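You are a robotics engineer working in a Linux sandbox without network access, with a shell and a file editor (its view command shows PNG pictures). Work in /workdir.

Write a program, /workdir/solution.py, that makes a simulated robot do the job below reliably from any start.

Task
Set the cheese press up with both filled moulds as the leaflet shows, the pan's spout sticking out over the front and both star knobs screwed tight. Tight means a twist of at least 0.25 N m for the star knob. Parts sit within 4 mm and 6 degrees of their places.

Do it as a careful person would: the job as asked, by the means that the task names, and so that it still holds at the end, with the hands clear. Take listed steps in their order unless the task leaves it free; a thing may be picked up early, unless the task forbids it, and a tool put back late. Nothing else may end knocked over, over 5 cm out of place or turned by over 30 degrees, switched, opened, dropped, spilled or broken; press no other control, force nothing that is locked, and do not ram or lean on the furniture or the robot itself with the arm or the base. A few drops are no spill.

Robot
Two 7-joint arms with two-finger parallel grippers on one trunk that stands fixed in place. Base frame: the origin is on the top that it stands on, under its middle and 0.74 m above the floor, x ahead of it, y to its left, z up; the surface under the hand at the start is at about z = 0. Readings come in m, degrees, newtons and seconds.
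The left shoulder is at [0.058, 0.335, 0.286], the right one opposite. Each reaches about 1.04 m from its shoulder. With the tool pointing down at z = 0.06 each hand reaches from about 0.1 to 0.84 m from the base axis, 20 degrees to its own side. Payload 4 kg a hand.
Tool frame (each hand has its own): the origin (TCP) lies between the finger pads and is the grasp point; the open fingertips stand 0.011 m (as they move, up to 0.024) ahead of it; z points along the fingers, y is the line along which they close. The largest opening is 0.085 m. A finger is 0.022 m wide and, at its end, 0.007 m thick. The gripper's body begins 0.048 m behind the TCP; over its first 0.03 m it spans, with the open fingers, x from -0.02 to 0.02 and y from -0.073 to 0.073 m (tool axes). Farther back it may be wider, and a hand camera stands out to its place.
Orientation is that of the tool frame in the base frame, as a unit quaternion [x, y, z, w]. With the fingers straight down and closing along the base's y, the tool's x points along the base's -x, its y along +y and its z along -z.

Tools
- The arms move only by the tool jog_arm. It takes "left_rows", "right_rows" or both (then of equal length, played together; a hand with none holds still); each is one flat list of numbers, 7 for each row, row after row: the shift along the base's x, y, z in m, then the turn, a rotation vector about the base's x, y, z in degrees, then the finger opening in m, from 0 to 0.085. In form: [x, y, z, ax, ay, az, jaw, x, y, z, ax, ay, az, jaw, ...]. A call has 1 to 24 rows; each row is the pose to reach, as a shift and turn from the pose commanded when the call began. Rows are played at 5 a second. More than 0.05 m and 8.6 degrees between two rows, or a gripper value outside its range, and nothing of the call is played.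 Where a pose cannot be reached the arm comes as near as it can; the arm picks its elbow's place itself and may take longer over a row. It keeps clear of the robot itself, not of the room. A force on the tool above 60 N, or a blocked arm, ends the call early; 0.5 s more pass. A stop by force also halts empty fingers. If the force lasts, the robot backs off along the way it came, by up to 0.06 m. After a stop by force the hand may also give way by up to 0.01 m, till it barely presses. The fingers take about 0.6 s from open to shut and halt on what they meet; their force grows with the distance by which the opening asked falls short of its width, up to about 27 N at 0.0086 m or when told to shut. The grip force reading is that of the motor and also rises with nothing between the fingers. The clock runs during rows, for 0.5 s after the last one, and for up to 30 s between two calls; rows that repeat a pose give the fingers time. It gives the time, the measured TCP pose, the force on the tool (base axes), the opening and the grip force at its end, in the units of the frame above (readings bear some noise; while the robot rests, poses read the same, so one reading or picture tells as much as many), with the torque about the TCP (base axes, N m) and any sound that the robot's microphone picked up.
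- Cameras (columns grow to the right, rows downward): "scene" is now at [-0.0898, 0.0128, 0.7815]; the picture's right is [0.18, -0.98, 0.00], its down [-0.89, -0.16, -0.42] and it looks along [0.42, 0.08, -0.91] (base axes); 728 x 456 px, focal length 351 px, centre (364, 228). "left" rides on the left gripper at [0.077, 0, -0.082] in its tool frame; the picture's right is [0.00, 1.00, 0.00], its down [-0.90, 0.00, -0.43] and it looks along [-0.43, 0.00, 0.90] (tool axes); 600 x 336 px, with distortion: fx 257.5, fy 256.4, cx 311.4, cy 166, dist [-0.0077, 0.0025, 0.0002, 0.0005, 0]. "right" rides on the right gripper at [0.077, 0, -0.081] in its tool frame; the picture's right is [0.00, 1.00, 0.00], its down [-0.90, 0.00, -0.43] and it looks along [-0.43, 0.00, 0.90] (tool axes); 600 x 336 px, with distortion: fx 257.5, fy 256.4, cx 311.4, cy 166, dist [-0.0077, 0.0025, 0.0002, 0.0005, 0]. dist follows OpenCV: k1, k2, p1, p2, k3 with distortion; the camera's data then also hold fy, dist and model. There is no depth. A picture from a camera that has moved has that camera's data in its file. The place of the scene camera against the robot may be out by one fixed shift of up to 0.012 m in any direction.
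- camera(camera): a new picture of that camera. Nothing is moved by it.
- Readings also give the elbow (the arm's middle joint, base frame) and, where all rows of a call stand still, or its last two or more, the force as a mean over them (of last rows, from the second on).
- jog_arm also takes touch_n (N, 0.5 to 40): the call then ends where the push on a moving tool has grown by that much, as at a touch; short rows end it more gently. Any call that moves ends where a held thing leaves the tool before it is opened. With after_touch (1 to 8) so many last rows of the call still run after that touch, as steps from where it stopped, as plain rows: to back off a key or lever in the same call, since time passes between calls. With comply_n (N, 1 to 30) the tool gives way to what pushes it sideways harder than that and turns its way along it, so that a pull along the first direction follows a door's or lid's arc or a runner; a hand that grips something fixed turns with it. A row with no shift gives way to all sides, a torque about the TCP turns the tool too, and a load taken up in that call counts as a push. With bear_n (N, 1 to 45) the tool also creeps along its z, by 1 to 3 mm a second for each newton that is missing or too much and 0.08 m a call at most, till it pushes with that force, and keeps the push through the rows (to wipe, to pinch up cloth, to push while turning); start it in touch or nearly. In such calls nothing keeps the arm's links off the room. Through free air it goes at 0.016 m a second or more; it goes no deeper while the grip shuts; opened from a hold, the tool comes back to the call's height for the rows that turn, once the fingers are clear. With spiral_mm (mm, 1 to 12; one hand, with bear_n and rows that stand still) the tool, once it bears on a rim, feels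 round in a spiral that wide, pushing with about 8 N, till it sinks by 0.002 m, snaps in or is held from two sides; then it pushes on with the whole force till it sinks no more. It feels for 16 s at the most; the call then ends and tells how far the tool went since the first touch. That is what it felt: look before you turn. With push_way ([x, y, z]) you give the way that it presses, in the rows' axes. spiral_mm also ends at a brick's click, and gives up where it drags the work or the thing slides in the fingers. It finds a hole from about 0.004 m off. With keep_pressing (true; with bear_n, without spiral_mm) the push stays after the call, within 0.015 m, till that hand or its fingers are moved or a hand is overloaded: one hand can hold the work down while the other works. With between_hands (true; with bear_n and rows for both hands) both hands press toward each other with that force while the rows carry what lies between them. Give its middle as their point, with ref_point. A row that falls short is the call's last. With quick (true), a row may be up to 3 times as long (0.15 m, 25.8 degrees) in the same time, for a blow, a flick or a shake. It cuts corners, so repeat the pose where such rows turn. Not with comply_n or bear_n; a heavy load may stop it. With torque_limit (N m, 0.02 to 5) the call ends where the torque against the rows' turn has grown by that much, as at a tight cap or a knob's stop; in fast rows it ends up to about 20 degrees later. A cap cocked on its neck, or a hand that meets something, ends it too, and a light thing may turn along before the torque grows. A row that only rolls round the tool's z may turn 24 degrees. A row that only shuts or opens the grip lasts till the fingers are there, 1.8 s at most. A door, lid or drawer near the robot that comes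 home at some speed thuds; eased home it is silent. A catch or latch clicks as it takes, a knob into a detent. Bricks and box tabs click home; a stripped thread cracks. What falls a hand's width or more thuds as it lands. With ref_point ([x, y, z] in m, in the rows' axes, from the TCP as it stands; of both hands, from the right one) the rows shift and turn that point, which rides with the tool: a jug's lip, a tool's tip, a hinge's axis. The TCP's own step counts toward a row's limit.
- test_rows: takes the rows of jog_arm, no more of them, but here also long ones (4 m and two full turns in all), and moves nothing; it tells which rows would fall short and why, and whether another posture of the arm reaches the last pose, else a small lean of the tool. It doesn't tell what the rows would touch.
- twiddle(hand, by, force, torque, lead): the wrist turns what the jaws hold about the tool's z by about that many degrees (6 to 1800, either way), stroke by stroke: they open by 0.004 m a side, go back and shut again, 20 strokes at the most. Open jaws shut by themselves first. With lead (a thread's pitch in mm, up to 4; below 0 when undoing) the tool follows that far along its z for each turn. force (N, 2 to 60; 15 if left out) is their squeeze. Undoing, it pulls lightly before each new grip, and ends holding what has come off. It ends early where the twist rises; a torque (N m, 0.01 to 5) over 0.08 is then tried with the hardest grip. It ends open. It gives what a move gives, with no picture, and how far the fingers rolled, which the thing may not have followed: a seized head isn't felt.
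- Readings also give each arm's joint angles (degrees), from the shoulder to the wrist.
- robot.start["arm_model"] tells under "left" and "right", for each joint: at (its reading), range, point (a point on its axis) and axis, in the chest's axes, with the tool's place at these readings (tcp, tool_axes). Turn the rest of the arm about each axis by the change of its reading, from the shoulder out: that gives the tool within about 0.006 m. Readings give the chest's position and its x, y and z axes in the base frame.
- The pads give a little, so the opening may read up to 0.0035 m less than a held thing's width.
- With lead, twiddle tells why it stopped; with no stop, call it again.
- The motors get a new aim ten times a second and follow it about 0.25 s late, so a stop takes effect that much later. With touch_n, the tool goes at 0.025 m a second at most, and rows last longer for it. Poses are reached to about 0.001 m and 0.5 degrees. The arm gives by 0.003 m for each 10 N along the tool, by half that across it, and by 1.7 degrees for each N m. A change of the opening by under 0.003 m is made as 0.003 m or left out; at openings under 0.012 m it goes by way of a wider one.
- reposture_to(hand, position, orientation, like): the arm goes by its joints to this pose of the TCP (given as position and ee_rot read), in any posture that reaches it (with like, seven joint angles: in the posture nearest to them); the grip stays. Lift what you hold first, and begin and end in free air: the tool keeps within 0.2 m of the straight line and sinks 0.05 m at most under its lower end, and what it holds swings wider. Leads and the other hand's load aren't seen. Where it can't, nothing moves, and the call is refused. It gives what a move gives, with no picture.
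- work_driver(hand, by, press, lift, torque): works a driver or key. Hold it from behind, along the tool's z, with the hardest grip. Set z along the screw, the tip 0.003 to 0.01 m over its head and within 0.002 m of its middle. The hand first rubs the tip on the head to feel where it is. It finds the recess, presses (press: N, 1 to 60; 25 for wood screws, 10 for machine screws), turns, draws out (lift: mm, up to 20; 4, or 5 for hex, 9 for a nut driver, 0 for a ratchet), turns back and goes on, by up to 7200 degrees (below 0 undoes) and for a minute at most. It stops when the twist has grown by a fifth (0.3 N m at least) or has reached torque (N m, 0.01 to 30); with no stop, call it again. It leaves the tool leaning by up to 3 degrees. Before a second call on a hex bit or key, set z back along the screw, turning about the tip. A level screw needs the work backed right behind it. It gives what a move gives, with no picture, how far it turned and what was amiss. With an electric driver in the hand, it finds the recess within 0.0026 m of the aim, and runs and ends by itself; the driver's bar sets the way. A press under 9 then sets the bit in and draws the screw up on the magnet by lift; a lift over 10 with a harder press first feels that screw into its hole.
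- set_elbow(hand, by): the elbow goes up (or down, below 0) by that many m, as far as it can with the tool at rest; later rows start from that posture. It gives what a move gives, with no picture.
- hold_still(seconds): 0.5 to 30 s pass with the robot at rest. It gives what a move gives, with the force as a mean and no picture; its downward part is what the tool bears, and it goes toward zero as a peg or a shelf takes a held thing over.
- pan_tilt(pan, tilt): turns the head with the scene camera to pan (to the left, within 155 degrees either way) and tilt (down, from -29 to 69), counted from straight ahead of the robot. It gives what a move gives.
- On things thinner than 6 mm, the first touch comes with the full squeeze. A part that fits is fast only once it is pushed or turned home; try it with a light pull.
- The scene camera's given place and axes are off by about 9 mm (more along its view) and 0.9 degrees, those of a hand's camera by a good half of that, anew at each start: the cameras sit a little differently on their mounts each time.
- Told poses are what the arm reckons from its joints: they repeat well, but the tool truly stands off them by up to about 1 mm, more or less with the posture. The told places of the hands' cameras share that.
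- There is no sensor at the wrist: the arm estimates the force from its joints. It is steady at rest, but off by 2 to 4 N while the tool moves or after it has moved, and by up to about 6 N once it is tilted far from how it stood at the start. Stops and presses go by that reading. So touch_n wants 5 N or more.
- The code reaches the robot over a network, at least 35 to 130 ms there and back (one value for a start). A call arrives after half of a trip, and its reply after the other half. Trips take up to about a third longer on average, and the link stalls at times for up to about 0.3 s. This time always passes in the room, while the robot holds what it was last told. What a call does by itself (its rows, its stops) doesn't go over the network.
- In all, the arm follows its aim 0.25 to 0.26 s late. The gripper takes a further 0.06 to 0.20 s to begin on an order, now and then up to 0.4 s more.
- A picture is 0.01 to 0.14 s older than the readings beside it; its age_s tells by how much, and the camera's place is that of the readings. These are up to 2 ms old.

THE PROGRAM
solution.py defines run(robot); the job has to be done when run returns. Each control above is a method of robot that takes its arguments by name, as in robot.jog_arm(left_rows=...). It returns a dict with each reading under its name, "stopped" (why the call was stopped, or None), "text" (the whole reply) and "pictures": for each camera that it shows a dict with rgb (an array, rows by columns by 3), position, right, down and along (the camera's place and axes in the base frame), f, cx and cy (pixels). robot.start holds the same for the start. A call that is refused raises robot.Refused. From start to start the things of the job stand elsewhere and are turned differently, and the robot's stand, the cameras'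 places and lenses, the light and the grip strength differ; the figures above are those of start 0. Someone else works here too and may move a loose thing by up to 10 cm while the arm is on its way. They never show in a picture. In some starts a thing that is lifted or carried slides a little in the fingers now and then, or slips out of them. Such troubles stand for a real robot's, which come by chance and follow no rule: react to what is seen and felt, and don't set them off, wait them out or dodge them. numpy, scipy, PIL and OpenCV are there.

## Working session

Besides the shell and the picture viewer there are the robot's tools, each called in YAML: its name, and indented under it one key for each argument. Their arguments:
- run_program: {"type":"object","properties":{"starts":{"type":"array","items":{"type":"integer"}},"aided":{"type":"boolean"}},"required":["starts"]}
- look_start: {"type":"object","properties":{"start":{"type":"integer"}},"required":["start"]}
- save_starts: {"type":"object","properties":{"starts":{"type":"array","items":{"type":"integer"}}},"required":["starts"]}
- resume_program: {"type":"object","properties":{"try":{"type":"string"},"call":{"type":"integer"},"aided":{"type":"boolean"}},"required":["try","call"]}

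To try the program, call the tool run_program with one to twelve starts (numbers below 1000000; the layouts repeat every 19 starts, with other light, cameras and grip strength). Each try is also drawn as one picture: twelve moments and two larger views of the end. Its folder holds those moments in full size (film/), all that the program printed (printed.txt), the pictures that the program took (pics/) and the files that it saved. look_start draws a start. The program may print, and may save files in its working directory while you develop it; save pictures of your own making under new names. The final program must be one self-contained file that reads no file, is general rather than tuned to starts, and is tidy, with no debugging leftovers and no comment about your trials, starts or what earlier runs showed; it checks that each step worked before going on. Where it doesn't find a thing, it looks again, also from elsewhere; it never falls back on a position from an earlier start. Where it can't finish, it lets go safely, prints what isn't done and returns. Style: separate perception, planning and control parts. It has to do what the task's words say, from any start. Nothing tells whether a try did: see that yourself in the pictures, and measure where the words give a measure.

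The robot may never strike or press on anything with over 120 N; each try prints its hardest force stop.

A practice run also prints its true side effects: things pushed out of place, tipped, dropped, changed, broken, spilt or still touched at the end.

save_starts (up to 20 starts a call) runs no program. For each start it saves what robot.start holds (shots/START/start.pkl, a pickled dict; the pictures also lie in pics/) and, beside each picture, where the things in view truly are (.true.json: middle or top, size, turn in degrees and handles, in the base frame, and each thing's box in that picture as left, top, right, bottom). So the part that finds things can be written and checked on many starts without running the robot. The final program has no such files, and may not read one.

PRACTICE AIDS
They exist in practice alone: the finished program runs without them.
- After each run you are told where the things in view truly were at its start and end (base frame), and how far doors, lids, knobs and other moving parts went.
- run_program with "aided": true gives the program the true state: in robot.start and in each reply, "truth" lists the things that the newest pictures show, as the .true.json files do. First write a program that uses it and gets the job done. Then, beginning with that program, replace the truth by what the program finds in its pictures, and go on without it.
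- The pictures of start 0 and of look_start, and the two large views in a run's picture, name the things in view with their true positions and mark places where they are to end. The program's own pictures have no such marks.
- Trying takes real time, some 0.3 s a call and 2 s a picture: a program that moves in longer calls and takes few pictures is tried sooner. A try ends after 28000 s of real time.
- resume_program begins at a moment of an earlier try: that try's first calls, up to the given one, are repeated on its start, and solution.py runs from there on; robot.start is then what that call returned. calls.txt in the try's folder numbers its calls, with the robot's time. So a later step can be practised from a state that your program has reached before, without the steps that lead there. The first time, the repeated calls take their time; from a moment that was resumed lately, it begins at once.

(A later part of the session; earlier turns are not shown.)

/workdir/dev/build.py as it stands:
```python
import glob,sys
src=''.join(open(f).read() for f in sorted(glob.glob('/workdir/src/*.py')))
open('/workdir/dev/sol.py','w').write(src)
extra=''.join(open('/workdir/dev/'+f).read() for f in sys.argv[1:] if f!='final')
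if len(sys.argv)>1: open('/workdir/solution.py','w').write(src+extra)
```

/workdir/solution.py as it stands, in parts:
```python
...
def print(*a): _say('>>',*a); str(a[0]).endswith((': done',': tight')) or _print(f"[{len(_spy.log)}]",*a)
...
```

```bash
cd /workdir/dev && sed -n 28,140p ../runs/033_start147/trace.txt | cut -c1-190
```

```text
[156]  held True (312.7,249.7,68.6) y89.8 t0.3 ['0.71/101', '0.95/108']  slack [0.3 0.4 1. ]
[159]   * jog_arm ['stopped in row 3 (left hand): the force on the tool changed by as much as was asked; the commanded pose now li'] [322.2 250.5  89.8] [0.2, -1.7, -1.7]
[159]  lower left 16.8 [ 1.  -0.7] [ 0.2 -1.7 -1.7]
[160]   * jog_arm ['the left tool went since the first touch: [0.0013, -0.003, -0.0014]'] [322.9 248.1  70.8] [2.5, 2.1, 6.5]
[172]  confirm draining grid True (317.0,247.5,34.0) y90.7 t0.0 ['0.84/80', '0.85/81', '0.83/29'] 
[172] >> draining grid: it does not sit in its place
[188]  find draining grid (315.6,249.9,30.0) y90.4 t0.0
[188] plan draining grid (315.6,249.9,30.0) y90.4 t0.0 left lean 12 to (314.5,250.9,34.0) y89.9 t0.0 open 26 cost 0.3 t 293.2
[196]  confirm draining grid True (314.9,250.0,30.0) y90.7 t0.0 ['0.85/82'] 
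[201]  confirm draining grid False (314.9,250.0,30.0) y90.7 t0.0 ['0.05/57'] 
[201] >> draining grid: it is not where it was
[219]  find draining grid (316.2,250.0,30.0) y90.1 t0.0
[219] plan draining grid (316.2,250.0,30.0) y90.1 t0.0 left lean 12 to (314.5,250.9,34.0) y89.9 t0.0 open 26 cost 0.3 t 334.4
[227]  confirm draining grid True (314.5,250.2,30.0) y90.6 t0.0 ['0.86/82'] 
[232]  confirm draining grid False (314.5,250.2,30.0) y90.6 t0.0 ['0.13/56'] 
[232] >> draining grid: it is not where it was
[250]  find draining grid (316.6,247.9,34.0) y90.8 t0.0
[250] plan draining grid (316.6,247.9,34.0) y90.8 t0.0 left lean 12 to (314.5,250.9,34.0) y89.9 t0.0 open 26 cost 0.3 t 375.2
[258]  confirm draining grid True (317.9,247.9,34.0) y90.6 t0.0 ['0.84/86'] 
[263]  confirm draining grid True (317.5,248.3,34.0) y90.7 t0.0 ['0.72/58'] 
[269]  lower left 0.1 [ 0.5 -0.1] [ 0.1 -0.7 -0.9]
[270]  take 10.1 [ 26.8  28.5  17.2 126.1 -16.3  39.6   2.2]
[276]  held True (312.9,250.0,68.1) y89.9 t0.4 ['0.69/102', '0.95/108']  slack [ 0.3 -0.   0.9]
[280]  lower left 0.3 [-0.1 -0.1] [-0.7 -1.8 -1. ]
[291]  confirm draining grid True (315.1,250.4,34.0) y90.0 t0.0 ['0.82/81', '0.76/82', '0.88/63'] 
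[291] >> draining grid: done
[291] plan cheese mould (150.8,98.3,0.0) y0.0 t0.0 left lean 0 to (314.9,306.3,40.0) y60.0 t0.0 open 22 cost 0.24 t 433.0
[299]  confirm cheese mould True (150.9,99.4,0.0) y0.0 t0.0 ['0.93/112'] 
[304]  confirm cheese mould True (151.2,99.4,0.0) y0.0 t0.0 ['0.91/101'] 
[310]  lower left -0.1 [-0.7  0.3] [ 0.7  0.1 -1.1]
[311]  take 4.4 [ 59.6  23.4  -4.3 135.5   4.7  21.1  52.1]
[317]  held True (316.4,306.2,62.3) y60.0 t0.2 ['0.85/73', '0.87/109']  slack [0.  0.1 0. ]
[321]  lower left 0.3 [-0.   0.2] [ 1.2 -0.6 -2.3]
[332]  confirm cheese mould True (315.1,307.0,40.0) y60.0 t0.0 ['0.91/110', '0.93/83', '0.86/113'] 
[332] >> cheese mould: done
[332] plan cheese mould (166.5,-41.2,0.0) y0.0 t0.0 right lean 0 to (315.0,194.3,40.0) y0.0 t0.0 open 22 cost 0.14 t 477.8
[343]  confirm cheese mould True (166.8,-40.3,0.0) y0.0 t0.0 ['0.93/119'] 
[348]  confirm cheese mould True (166.7,-40.3,0.0) y0.0 t0.0 ['0.89/102'] 
[354]  lower left 0.2 [-0.7  0.6] [-0.7 -0.1  2.7]
[355]  take 4.4 [ 31.3  31.8 -40.8 130.3  40.9  31.  -44.1]
[361]  held True (316.3,194.4,61.8) y-0.0 t0.3 ['0.87/75', '0.88/100']  slack [-0.4  0.3  0.1]
[365]  lower left 0.2 [ 0.2 -0.8] [-0.2 -0.5  0. ]
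[376]  confirm cheese mould True (314.5,194.7,40.0) y0.0 t0.0 ['0.90/110', '0.93/83', '0.89/99'] 
[376] >> cheese mould: done
[376] plan follower (323.2,-53.3,0.0) y0.0 t0.0 left lean 0 to (314.9,306.6,78.0) y45.1 t0.0 open 38 cost 1.62 t 531.0
[386]  confirm follower True (323.1,-52.1,0.0) y0.0 t0.0 ['0.82/74'] 
[391]  confirm follower True (323.1,-51.9,0.0) y0.0 t0.0 ['0.77/61'] 
[397]  lower left -0.0 [0.5 0.3] [ 0.4 -0.7  0.4]
[398]  take 29.6 [ 31.   48.2 -38.6 101.3  40.8  45.4  -0.6]
[400]   * jog_arm ['stopped in row 5 (left hand): the held thing left the tool; the commanded pose is now the measured one'] [320.3 -46.4 109.1] [0.6, -1.3, -0.3]
[401] >> follower: the follower slipped out of the left hand
[421]  find follower (301.5,-55.8,0.0) y0.0 t0.0
[421] plan follower (301.5,-55.8,0.0) y0.0 t0.0 left lean 0 to (314.9,306.6,78.0) y45.1 t0.0 open 38 cost 1.63 t 596.0
[431]  confirm follower True (301.3,-54.5,0.0) y0.0 t0.0 ['0.84/74'] 
[434]  confirm follower True (301.5,-54.4,0.0) y0.0 t0.0 ['0.76/60'] 
[440]  lower left 0.1 [-0.1 -0.8] [-0.5 -1.4  0.2]
[441]  take 29.3 [ 32.8  47.8 -39.5 103.1  41.9  44.9  -4.2]
[448]  held True (314.2,307.4,117.7) y45.0 t0.3 ['0.71/35', '0.66/36']  slack [0.  0.6 0.3]
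[452]  lower left 0.4 [-0.2  0.1] [-1.1 -0.4  0.3]
[463]  confirm follower True (315.1,306.4,78.0) y45.0 t0.0 ['0.66/59', '0.75/57', '0.85/44'] 
[463] >> follower: done
[463] plan follower (495.4,-169.0,0.0) y0.0 t0.0 left lean 12 to (314.7,194.4,78.0) y30.1 t0.0 open 38 cost 2.02 t 646.8
[471]  confirm follower True (494.1,-167.4,0.0) y0.0 t0.0 ['0.83/74'] 
[476]  confirm follower True (494.1,-167.4,0.0) y0.0 t0.0 ['0.82/59'] 
[482]  lower left -1.1 [-0.4 -0.1] [-0.8 -0.2 -1.1]
[483]  take 29.6 [ 39.6  68.6 -44.   53.6  55.1  75.2  71.1]
[485]   * jog_arm ['stopped in row 4 (left hand): the held thing left the tool; the commanded pose is now the measured one'] [ 475.9 -157.5   87.6] [0.3, -1.0, -0.6]
[486] >> follower: the follower slipped out of the left hand
[506]  find follower (489.4,-165.3,0.0) y0.0 t0.0
[506] plan follower (489.4,-165.3,0.0) y0.0 t0.0 left lean 12 to (314.7,194.4,78.0) y30.1 t0.0 open 38 cost 2.02 t 702.8
[518]  confirm follower True (488.5,-164.0,0.0) y0.0 t0.0 ['0.84/73'] 
[523]  confirm follower True (488.5,-164.1,0.0) y0.0 t0.0 ['0.82/59'] 
[529]  lower left -0.1 [-0.1  0.9] [ 1.6 -0.3  0.1]
[530]  take 29.6 [ 38.5  68.2 -45.7  55.8  56.2  74.9  69. ]
[537]  held True (315.1,193.6,117.1) y29.7 t0.4 ['0.70/34', '0.42/17']  slack [-0.3  0.2  0.4]
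[541]  lower left 1.0 [0.  0.2] [ 0.9 -0.1  2.8]
[552]  confirm follower True (314.2,193.9,78.0) y29.7 t0.0 ['0.73/52', '0.67/74', '0.85/45'] 
[552] >> follower: done
[552] plan beam (558.8,463.8,0.0) y177.6 t0.0 left lean 0 to (314.8,250.2,119.0) y90.1 t0.0 open 56 cost 0.21 t 764.2
[560]  confirm beam True (557.0,463.7,0.0) y177.6 t0.0 ['0.95/136'] 
[565]  confirm beam True (557.0,463.5,0.0) y177.6 t0.0 ['0.93/76'] 
[571]  lower left -0.9 [-0.3 -1.3] [-0.3 -0.9 -0.9]
[572]  take 40.1 [-23.4  48.1 -13.6  91.6  14.9  41.9   5.4]
[579]  held True (314.7,250.0,171.2) y90.1 t0.8 ['0.85/34', '0.69/147']  slack [-0.2  0.5  0.3]
[585]  held True (314.7,249.7,171.4) y90.0 t0.7 ['0.85/34', '0.69/147', '0.81/100']  slack [-0.2  0.5  0.3]
[589]  lower left 0.0 [-0.1  0.3] [-0.2 -0.7 -2.1]
[600]  confirm beam True (314.9,251.1,119.0) y89.8 t0.0 ['0.90/106', '0.86/158', '0.79/167'] 
[600] >> beam: done
[600] plan washer (477.2,-59.3,0.0) y0.0 t0.0 left lean 0 to (314.9,110.2,141.0) y0.1 t0.0 open 42 cost 0.01 t 826.2
[608]  confirm washer True (477.3,-58.4,0.0) y0.0 t0.0 ['0.86/37'] 
[613]  confirm washer False (477.3,-58.4,0.0) y0.0 t0.0 ['0.00/37'] 
[613] >> washer: it is not where it was
[632]  find washer (538.9,-132.3,0.0) y0.0 t0.0
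[632] plan washer (432.4,356.3,0.0) y0.0 t0.0 left lean 0 to (314.9,110.2,141.0) y-44.9 t0.0 open 42 cost 0.02 t 867.8
[643]  confirm washer True (432.2,356.4,0.0) y0.0 t0.0 ['0.86/37'] 
[648]  confirm washer True (432.1,356.5,0.0) y0.0 t0.0 ['0.82/37'] 
[654]  lower left -0.0 [-0.1 -0.3] [ 0.5 -0.5 -1.2]
[655]  take 29.3 [-10.2  37.3  -8.5 120.3  13.8  23.3   5.2]
[657]   * jog_arm ['stopped in row 7 (left hand): the held thing left the tool; the commanded pose is now the measured one'] [420.5 288.7  76.1] [-0.5, -1.9, -1.3]
[658] >> washer: the washer slipped out of the left hand
[676]  find washer (426.8,331.3,0.0) y0.0 t0.0
[676] plan washer (426.8,331.3,0.0) y0.0 t0.0 left lean 0 to (314.9,110.2,141.0) y-44.9 t0.0 open 42 cost 0.22 t 926.2
[684]  confirm washer True (427.2,330.5,0.0) y0.0 t0.0 ['0.86/37'] 
[689]  confirm washer True (427.0,330.6,0.0) y0.0 t0.0 ['0.83/36'] 
[694]  lower left -0.0 [-0.1  0.3] [ 0.6 -1.5 -1. ]
[695]  take 28.9 [-13.3  38.1 -17.8 121.2  26.9  24.4 -10.7]
[702]  held True (314.2,109.4,171.6) y-45.0 t0.3 ['0.72/24', '0.43/4']  slack [ 0.3 -0.1  0.2]
[706]  lower left -0.7 [-0.3 -0.1] [ 0.7 -0.1 -1. ]
[717]  confirm washer True (315.5,109.2,141.0) y-45.0 t0.0 ['0.80/34', '0.32/42', '0.70/29'] 
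[717] >> washer: done
[717] plan washer (538.9,-132.3,0.0) y0.0 t0.0 left lean 0 to (314.7,390.2,141.0) y75.1 t0.0 open 42 cost 0.16 t 972.5
[725]  confirm washer True (538.6,-131.2,0.0) y0.0 t0.0 ['0.86/36'] 
[730]  confirm washer True (538.5,-131.3,0.0) y0.0 t0.0 ['0.85/36'] 
```

```bash
cd /workdir && cat src/h_job.py
```

```text
# ======================================================================================
# The job
# ======================================================================================


class Workplace:
    """Moves the hands about among the things on the table, and looks at those."""

    def __init__(self, robot):
        self.rig, self.scene = Rig(robot), Scene()
        self.arms = self.rig.arms
        self.unknown = [box(*WORK_AREA, (0, POST_TOP))]

    def other(self, arm):
        return next(other for other in self.arms.values() if other is not arm)

    def obstacles(self, *ignored):
        things = [solid for thing in self.scene.without(*ignored) for solid in thing.solids]
        return ROBOT_STAND + self.unknown + self.scene.room() + things

    def relief(self, *ignored, beside=None):
        """All that a hand has to keep clear of.

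        For travel, `beside` is the arm that stays where it is, and the light leaflet gets a wider berth.
        """
        solids = self.obstacles(*ignored)
        if beside:
            solids += [solid.grown(12) for leaflet in self.scene.of_kind(LEAFLET) for solid in leaflet.solids]
            solids += [solid.moved(beside.tool) for solid in hand_solids(beside.opening)]
            solids += [] if beside.parked else arm_solids(beside.hand, beside.elbow, beside.tool)
        return Relief(solids)

    def travel(self, arm, tool):
        hull = hand_skin(round(arm.opening))
        if arm.load:
            skin = Thing(arm.load.kind, arm.grip).skin(8)
            sags = (0, 0.65 * arm.load.kind.size) if arm.askew else (0,)
            hull = np.vstack([hull, *(skin + (0, 0, sag) for sag in sags)])
        relief = self.relief(arm.load, beside=self.other(arm))
        arm.aim = arm.tool
        for way in routes(arm.hand, arm.place, place_of(arm.hand, tool), hull, relief, bool(arm.load))[:8]:
            if arm.reaches(way):
                return arm.follow(way)
        raise OutOfReach(f"the {arm.hand} hand has no way to {tool[:3, 3].round()}")

    def park(self, arm):
        if not arm.parked:
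            self.travel(arm, parking(arm.hand))
            arm.straighten()

    def look_at(self, arm, target, distance, wish=None, slant=5):
        """Takes a picture of a point with a hand's camera; a list with the view, or an empty one."""
        relief = self.relief(beside=self.other(arm))
        tool = viewpoint(arm.hand, np.array(target, float), distance, slant, relief, wish)
        if tool is None:
            return []
        try:
            self.travel(arm, tool)
        except OutOfReach:
            return []
        arm.set_jaw(WIDEST)
        return [self.rig.look(arm.hand)]

    def survey(self, shift=(0, 0)):
        """Pictures of the whole table and of the press, with all three cameras."""
        for arm in self.arms.values():
            self.park(arm)
        views = [self.rig.look("scene")]
        for hand, side in HANDS.items():
            arm, middle = self.arms[hand], self.scene.press.at + UP * 30
            end = middle + (0, side * 120, 0)
            for x, y in ((270, 470), (570, 450), (520, 130)):
                views += self.look_at(arm, (x + shift[0], side * y + shift[1], 0), 430)
            for target, distance, roll in ((middle, 330, 90), (end, 262, 70), (end, 262, -20), (middle, 300, -100)):
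                views += self.look_at(arm, target, distance, with_roll(hand, roll))
            views += self.look_at(arm, (170, side * 110, 0), 400)
            self.park(arm)
        return views

    def study(self, point, distance):
        """Pictures of one spot from above, from two sides and from the head."""
        arm = self.arms["left" if point[1] > 0 else "right"]
        self.park(self.other(arm))
        rolls = sorted((-100, 0, 100), key=lambda roll: roll * np.sign(roll_of(arm.hand, arm.tool)), reverse=True)
        views = [self.rig.look("scene")]
        for roll in rolls:
            views += self.look_at(arm, point, distance, with_roll(arm.hand, roll), 38 if roll else 5)
        return views + [self.rig.look("scene")]

    def get_to_know(self):
        """Finds the press, calibrates the cameras on it, and finds the other things."""
        pictures = self.rig.robot.start["pictures"]
        first_views = [self.rig.view_of(name, pictures[name]) for name in self.rig.cameras if name in pictures]
        self.scene.get_bearings(first_views)
        for arm in self.arms.values():
            self.park(arm)
        for pan, tilt in ((None, None), (0, 62), (30, 62), (-30, 62)):
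            if tilt:
                self.rig.call("pan_tilt", pan=pan, tilt=tilt)
            if self.scene.get_bearings([self.rig.look("scene")]):
                views = self.survey()
                if self.scene.calibrate(views):
                    self.scene.take_stock(views)
                    self.scene.refine(views)
                    self.unknown = []
                    return
        raise Impasse("the press is nowhere to be seen")

    def hunt(self, kind, last_pose=None):
        """Looks for one more part of a kind: round where it last was, then all over the table."""
        views = []
        if last_pose is not None:
            spot = np.array([*last_pose[:2, 3], min(last_pose[2, 3], 60)])
            for distance, radius, least in ((300, 170, 0.58), (420, 320, 0.54)):
                views += self.study(spot, distance)
                if self.scene.find_any_way(kind, views, around(spot, radius), least, last_pose):
                    return
        for shift, least in (((0, 0), 0.5), ((-60, 70), 0.42)):
            views += self.survey(shift)
            if self.scene.find_any_way(kind, views, WORK_AREA, least, last_pose):
                return
        raise Impasse(f"a {kind.name} is nowhere to be seen")


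class Job:
    """Brings the parts to their seats, one after the other."""

    TRIES_PER_SEAT = 8

    def __init__(self, robot):
        self.place = Workplace(robot)
        self.rig, self.scene, self.arms = self.place.rig, self.place.scene, self.place.arms
        self.seats = leaflet_steps()
        self.missing, self.mishaps = [], []

    @property
    def seated(self):
        return [seat.part for seat in self.seats if seat.part]

    def loose(self, kind):
        return [part for part in self.scene.of_kind(kind) if part not in self.seated]

    def next_step(self):
        """The step that is due and its seat, or None. The knobs are tightened only when both are on."""
        steps = [(self.serve, seat) for seat in self.seats if not seat.done]
        steps += [(self.tighten, seat) for seat in self.seats if seat.kind is KNOB and not seat.tight]
        return steps[0] if steps else None

    def work(self):
        setbacks = {seat: 0 for seat in self.seats}
        while due := self.next_step():
            step, seat = due
            try:
                self.free_hands()
                if self.place.unknown:
                    self.place.get_to_know()
                while self.missing:
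                    self.place.hunt(self.missing[-1].kind, self.missing[-1].pose)
                    self.missing.pop()
                step(seat)
            except Setback as setback:
                print(f"{seat.kind.name}: {setback}")
                setbacks[seat] += 1
                if setbacks[seat] >= self.TRIES_PER_SEAT:
                    raise Impasse(f"the {seat.kind.name} was tried too often") from setback
                if isinstance(setback, Loss):
                    self.write_off(setback.part)

    def write_off(self, part):
        """Notes that a part has to be looked for."""
        self.scene.forget(part)
        self.missing.append(part)
        for seat in self.seats:
            if seat.part is part:
                seat.part, seat.done, seat.tight = None, False, False

    def free_hands(self):
        """Puts down what a hand still holds, and lifts the hands out of the things."""
        for arm in self.arms.values():
            if arm.load:
                try:
                    self.put_aside(arm)
                except Loss as loss:
                    self.write_off(loss.part)
            if arm.tool[2, 3] < 200:
                arm.aim = arm.tool
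                arm.go(raised(arm.aim, min(70, 210 - arm.tool[2, 3])))

    def serve(self, seat):
        if not seat.part and not self.loose(seat.kind):
            self.place.hunt(seat.kind)
        if not seat.part:
            seat.part = next((part for part in self.loose(seat.kind) if seat.holds(part, self.scene.press)), None)
        if not seat.part:
            transfer = self.plan(seat)
            arm = self.fetch(transfer)
            if apart(transfer.goal, seat.pose(self.scene.press)) > 10:
                self.put_down(arm, transfer.goal)
            elif seat.kind is KNOB:
                self.start_thread(arm, seat, transfer)
            else:
                self.set_in(arm, seat, transfer)
        if seat.kind is KNOB:
            self.run_down(seat)
        seat.done = True
        print(f"{seat.kind.name}: done")

    # ---- Taking a part ---------------------------------------------------------------

    def plan(self, seat):
        """The loose part that suits a seat best, and how to bring it there, or else to a place on the way.

        A part that has strayed on to the press goes first.
        """
        parts = self.loose(seat.kind)
        strays = [part for part in parts if part.at[2] > 20 and apart(part.pose, self.scene.press.pose) < PRESS.size
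                  and not any(other.kind is part.kind and other.holds(part, self.scene.press) for other in self.seats)]
        parts = strays or parts
        kind, screwing, goal = seat.kind, seat.kind is KNOB, seat.pose(self.scene.press)
        reliefs = {part: self.place.relief(part) for part in parts}
        choices = [way for part in parts if tilt_of(part.pose) < 40 for way in
                   transfers(part, grasps(kind, screwing), goal, kind.spins, reliefs[part], self.mishaps, screwing)]
        choices = choices or [way for part in parts for way in stagings(part, reliefs[part], self.mishaps)]
        if not choices:
            self.draw_out(parts[0])
        return min(choices, key=lambda way: way.cost + apart(way.part.pose, way.goal) / 500)

    def draw_out(self, part):
        """Draws a part that cannot be pinched into the open and gives it up, so that it is looked for anew."""
        if not self.scene.confirm(part, self.place.study(part.at, 260)):
            raise Loss(part, "it is not where it was")
        drag = plan_drag(part, self.place.obstacles(part))
        if not drag:
            raise Loss(part, "there is no way to take it")
        arm, end = self.arms[drag.hand], nudged(drag.start, drag.shift)
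        self.place.park(self.place.other(arm))
        arm.set_jaw(0.0)
        self.place.travel(arm, backed(drag.start, 110))
        arm.go(backed(drag.start, 20))
        arm.go(backed(drag.start, -4), step=4.0, touch_n=TOUCH)
        arm.draw(drag.shift)
        for tool in (end, backed(end, 110)):
            arm.go(tool)
        part.pose = nudged(part.pose, drag.shift)
        raise Loss(part, "it was drawn out to be taken anew")

    def fetch(self, transfer):
        part, arm, grasp = transfer.part, self.arms[transfer.hand], transfer.grasp
        self.place.park(self.place.other(arm))
        planned = part.pose
        self.place.travel(arm, raised(planned @ grasp.pose, 110))
        arm.set_jaw(grasp.opening)
        views = []
        for height in (110, clear_of(part, grasp) + 12):
            arm.settle(raised(part.pose @ grasp.pose, height))
            views.append(self.rig.look(arm.hand))
            if not self.scene.confirm(part, views[-1:], views[:-1]):
                raise Loss(part, "it is not where it was")
            if apart(part.pose, planned) > 6:
                raise Setback("it has been moved")
        views.append(self.rig.look("scene"))
        if self.scene.has_shifted(part, views[1:]):
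            raise Loss(part, "it has been pushed along")
        self.scene.review(views, self.scene.without(part, *self.seated))
        take = part.pose @ grasp.pose
        if not clearance(self.place.relief(part), take, grasp.opening):
            raise Setback("something is in the fingers' way")
        arm.settle(raised(take, height - 6))
        self.mishaps.append(take)
        if arm.lower(take) > 2.0:
            raise Loss(part, "the fingers met something on their way down")
        arm.take(part, grasp)
        self.mishaps.pop()
        return arm

    # ---- Putting it in its place -----------------------------------------------------

    def line_up(self, arm, seat, goal, closely):
        """Brings the load over its seat and measures both; gives the tool's pose that would seat it.

        The other hand's camera helps if it is to be done closely, or if the load has slid.
        """
        part = arm.load
        hover = raised(goal, seat.mouth - seat.z + 16)
        self.place.travel(arm, hover @ inverse(arm.grip))
        fixed = [self.scene.press, *self.seated]
        views = [self.rig.look(arm.hand), self.rig.look("scene")]
        correction, _ = (self.scene.anchor(view, fixed) for view in views)
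        tool = correction @ arm.tool
        seen = self.scene.fit_held(part, views, tool, arm.grip)
        slide = inverse(tool @ arm.grip) @ part.pose
        if closely or part.kind in (BEAM, KNOB) or not seen or length(slide[:3, 3]) > 2 or tilt_of(slide) > 2.5:
            for view in self.side_view(arm):
                self.scene.anchor(view, fixed)
                seen = self.scene.fit_held(part, [*views, view], tool, arm.grip)
            if not seen:
                raise Setback("it does not sit in the fingers as it should")
        arm.grip = inverse(tool) @ part.pose
        if part.kind.round or part.kind is KNOB:
            goal = frame(goal[:3, 3], yaw_of(part.pose))
        return inverse(correction) @ goal @ inverse(arm.grip)

    def look_over(self, arm, part):
        """Pictures of a part that a hand has just left: from where the hand is, from above, and from the head."""
        views = [self.rig.look(arm.hand)]
        views += self.place.look_at(arm, part.at, 270, with_roll(arm.hand, roll_of(arm.hand, arm.tool)))
        views.append(self.rig.look("scene"))
        for view in views:
            self.scene.anchor(view, [self.scene.press, *(other for other in self.seated if other is not part)])
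        return views

    def side_view(self, arm):
        """A picture of an arm's load with the camera of the other hand, which then gets out of the way."""
        helper, part = self.place.other(arm), arm.load
        ends = carry(part.pose, [(s * POST_X * (part.kind is BEAM), 0, 0) for s in SIDES])
        target = max(ends, key=lambda end: end[1] * HANDS[helper.hand])
        skin = part.skin(8, grown=1)
        hand = [solid.moved(arm.tool) for solid in hand_solids(arm.opening)]
        wish = with_sight(skin[(length(skin - target) < 70) & ~within(skin, hand)], hand)
        for distance in (250, 310, 370):
            if views := self.place.look_at(helper, target, distance, wish, 55):
                break
        self.place.park(helper)
        return views

    def set_in(self, arm, seat, transfer):
        part, depth = arm.load, seat.mouth - seat.z
        for attempt in range(3):
            put = self.line_up(arm, seat, transfer.goal, closely=attempt > 0)
            arm.settle(raised(put, depth + 4))
            left = arm.lower(raised(put, 0.3))
            if left > 2.0:
                arm.feel_in(3)
                left = arm.tool[2, 3] - put[2, 3]
            if left < 2.0:
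                break
            arm.go(raised(put, depth + 16), step=8)
        else:
            raise Setback("it does not go in")
        arm.release(transfer.grasp.opening)
        part.pose = frame((*part.at[:2], seat.z), yaw_of(part.pose))
        arm.go(raised(arm.aim, 80), step=16)
        if not self.scene.confirm(part, self.look_over(arm, part)) or not seat.holds(part, self.scene.press):
            raise Loss(part, "it does not sit in its place")
        seat.part = part

    def put_down(self, arm, goal):
        """Sets the load on the table and gives it up, so that it is looked for and taken anew."""
        put = goal @ inverse(arm.grip)
        self.place.travel(arm, raised(put, 20))
        arm.lower(raised(put, -16))
        self.let_go(arm)

    def put_aside(self, arm):
        """Puts the load on a free spot, or else straight down. One that is askew is not carried if it need not be."""
        part = arm.load
        relief = self.place.relief(part)
        spots = [] if arm.askew and is_level_under(part, relief) else resting_places(part, relief)
        for spot, spin in itertools.product(spots, (0, 45, -45, 90, -90)):
            goal = spot @ frame(yaw=yaw_of(part.pose) + spin)
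            put = goal @ inverse(arm.grip)
            if strain(arm.hand, put) < 1.5 and clearance(relief, put, min(arm.opening + 14, WIDEST)):
                with contextlib.suppress(OutOfReach):
                    self.put_down(arm, goal)
        arm.lower(raised(arm.aim, -part.skin(20)[:, 2].min() - 5))
        self.let_go(arm)

    @staticmethod
    def let_go(arm):
        part = arm.load
        arm.release()
        raise Loss(part, "it was put down to be taken anew")

    # ---- The knobs -------------------------------------------------------------------

    def start_thread(self, arm, seat, transfer):
        part = arm.load
        for attempt in range(3):
            put = self.line_up(arm, seat, transfer.goal, closely=attempt > 0)
            arm.settle(raised(put, seat.mouth - seat.z + 4))
            if arm.lower(raised(put, 3)) > seat.mouth - seat.z - 2.6:
                arm.feel_in(3)
            arm.turn_load(-175)
            if arm.load_is_fast():
                break
            arm.go(raised(arm.aim, 16), step=8)
        else:
            raise Setback("it does not catch the thread")
        arm.release(transfer.grasp.opening)
        part.pose = frame((*seat.pose(self.scene.press)[:2, 3], seat.mouth - 2), yaw_of(part.pose))
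        seat.part = part

    def run_down(self, seat):
        """Screws a knob on till it is close over its washer."""
        for _ in range(4):
            angle = (seat.part.at[2] - seat.z - 1.5) / THREAD_PITCH * 360
            if angle < 90 or self.screw(seat, min(angle, 720))[1]:
                break

    def tighten(self, seat):
        """Screws a knob down till it takes the full twist twice, and sees that it sits on its washer."""
        knob, stops = seat.part, 0
        for _ in range(10):
            arm, stopped = self.screw(seat, 30 if stops else 720)
            stops = stops + 1 if stopped else 0
            if stops == 2:
                break
        else:
            raise Loss(knob, "it does not get tight")
        self.inspect(arm, knob)
        if abs(knob.at[2] - seat.z) > 2.5:
            raise Loss(knob, "it does not sit on its washer")
        seat.tight = True
        print(f"{seat.kind.name}: tight")

    def screw(self, seat, angle):
        """Turns a knob on its rod; gives the arm that did it, and whether the knob took the full twist."""
        knob = seat.part
        arm = self.reach_round(knob)
        try:
            rolled, stopped = arm.twiddle(angle)
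        except Setback:
            self.inspect(arm, knob)
            raise
        knob.pose = raised(knob.pose, max(-rolled / 360 * THREAD_PITCH, seat.z - knob.at[2]))
        return arm, stopped

    def inspect(self, arm, knob):
        """Lifts a hand off a knob and sees how high that sits on its rod."""
        arm.go(raised(arm.aim, 70), step=16)
        guesses = [frame(knob.at + UP * rise, spin) for rise in (0, 5, -3) for spin in (0, 24, 48)]
        seen, match = best_fit(KNOB, guesses, self.look_over(arm, knob), self.scene.without(knob), ON_THREAD)
        if not match.good:
            raise Loss(knob, "it is not on its rod")
        knob.pose = seen.pose

    def reach_round(self, knob):
        """Brings open fingers round a knob on its rod; gives their arm."""
        arm = min(self.arms.values(), key=lambda arm: apart(arm.tool, knob.pose))
        over = frame(knob.at + UP * KNOB_DEPTH, yaw_of(arm.tool @ DOWN)) @ DOWN
        if apart(arm.tool, over) > 5 or arm.opening < 50:
            hand, over = screwing_pose(knob)
            arm = self.arms[hand]
            self.place.park(self.place.other(arm))
            self.place.travel(arm, raised(over, 50))
        arm.set_jaw(max(arm.jaw, 62.0))
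        arm.settle(raised(over, max(arm.tool[2, 3] - over[2, 3], 0)))
        if arm.tool[2, 3] > over[2, 3] + 1 and arm.lower(over) > 3:
            raise Loss(knob, "the fingers do not get round it")
        return arm

    def leave(self):
        """Lets go safely, takes the hands away, and tells what is not done."""
        for step in (self.free_hands, *(functools.partial(self.place.park, arm) for arm in self.arms.values())):
            try:
                step()
            except Setback as setback:
                print(f"While leaving: {setback}")
        undone = [seat.kind.name for seat in self.seats if not seat.done]
        undone += ["tightening a knob" for seat in self.seats if seat.kind is KNOB and not seat.tight]
        print("Not done: " + ", ".join(undone) if undone else "The press is set up.")


def run(robot):
    job = Job(robot)
    try:
        job.work()
    except Exception as reason:  # Whatever went wrong, the hands have to let go and get clear.
        print(f"Giving up: {reason}")
    job.leave()
```

```bash
cd /workdir/dev && python build.py final && cd .. && wc -l solution.py && python -m py_compile solution.py && (python -m pyflakes solution.py 2>&1 | head) ; grep -n -i -E "debug|open\(|pickle|truth|TODO|XXX|start [0-9]|trial|earlier run|imwrite" solution.py; awk 'length>120' solution.py | wc -l; python - <<'E'
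import ast,re,collections
s=open('/workdir/solution.py').read()
t=ast.parse(s)
names=[]
for n in ast.walk(t):
    if isinstance(n,(ast.FunctionDef,ast.ClassDef)): names.append(n.name)
for n in t.body:
    if isinstance(n,ast.Assign):
        for x in n.targets:
            names+= [y.id for y in ast.walk(x) if isinstance(y,ast.Name)]
    if isinstance(n,ast.Import): names+=[a.asname or a.name for a in n.names]
    if isinstance(n,ast.ImportFrom): names+=[a.asname or a.name for a in n.names]
w=collections.Counter(re.findall(r'\w+',s))
print([n for n in names if w[n]<2])
E
sed -n 1,40p solution.py; grep -n "#" solution.py | grep -v "====\|----" | cut -c1-170
```

```text
2359 solution.py
python3.13: No module named pyflakes
0
['run']
"""Sets a cheese press up: pan, grid, moulds, followers, beam, washers and star knobs.

Lengths are in millimetres, angles in degrees, poses are 4x4 matrices in the base frame.
The parts of this file: geometry, models, perception, planning, control, and the job itself.
"""

import contextlib
import functools
import itertools
from dataclasses import dataclass, field, replace

import cv2
import numpy as np
from scipy import ndimage, optimize
from scipy.spatial.transform import Rotation

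# ======================================================================================
# Geometry
# ======================================================================================

UP = np.array([0.0, 0.0, 1.0])


def frame(at=(0, 0, 0), yaw=0.0, tilt=(0, 0, 0)):
    """The pose that is turned by yaw about z, then by the rotation vector tilt, and lies at `at`."""
    cos, sin = np.cos(np.radians(yaw)), np.sin(np.radians(yaw))
    pose = np.eye(4)
    pose[:3, :3] = cv2.Rodrigues(np.radians(np.asarray(tilt, float)))[0] @ [[cos, -sin, 0], [sin, cos, 0], [0, 0, 1]]
    pose[:3, 3] = at
    return pose


def inverse(pose):
    return np.linalg.inv(pose)


def carry(pose, points):
    """Points given in the frame `pose`, in that frame's parent."""
    return np.asarray(points, float) @ pose[:3, :3].T + pose[:3, 3]

18:# Geometry
239:# Models of the things and of the robot
242:# Mixes of red, green and blue in which a material is lighter than what borders on it.
248:# For edges that may be lighter on either side.
251:# Colours as ranges of log(red / green), log(green / blue) and log(brightness), with the table as zero.
265:# Creases and the shaded edges at a thing's foot are less sharp than the outline of its top.
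501:# The leaflet is a sheet that leans back on a stand.
597:# Perception
602:# How far a pose may be from its first guess: shifts along x, y, z and turns about them.
896:# Heights on which a part may lie flat: table, peg board, press, pan, grid, curd, follower, beam.
899:# Tilts at which a part may come to rest after a fall.
997:                # The press is the same from both sides; its y axis shall point away from the robot.
1206:# Planning
1309:        # Near its ends a way may keep closer to things, and it has to pass what towers there.
1380:# The height of the TCP over a knob's underside while it is screwed on.
1423:        # A leaning finger reaches a flat part only with its lower corner.
1658:# Control
1891:# The job
2357:    except Exception as reason:  # Whatever went wrong, the hands have to let go and get clear.
```

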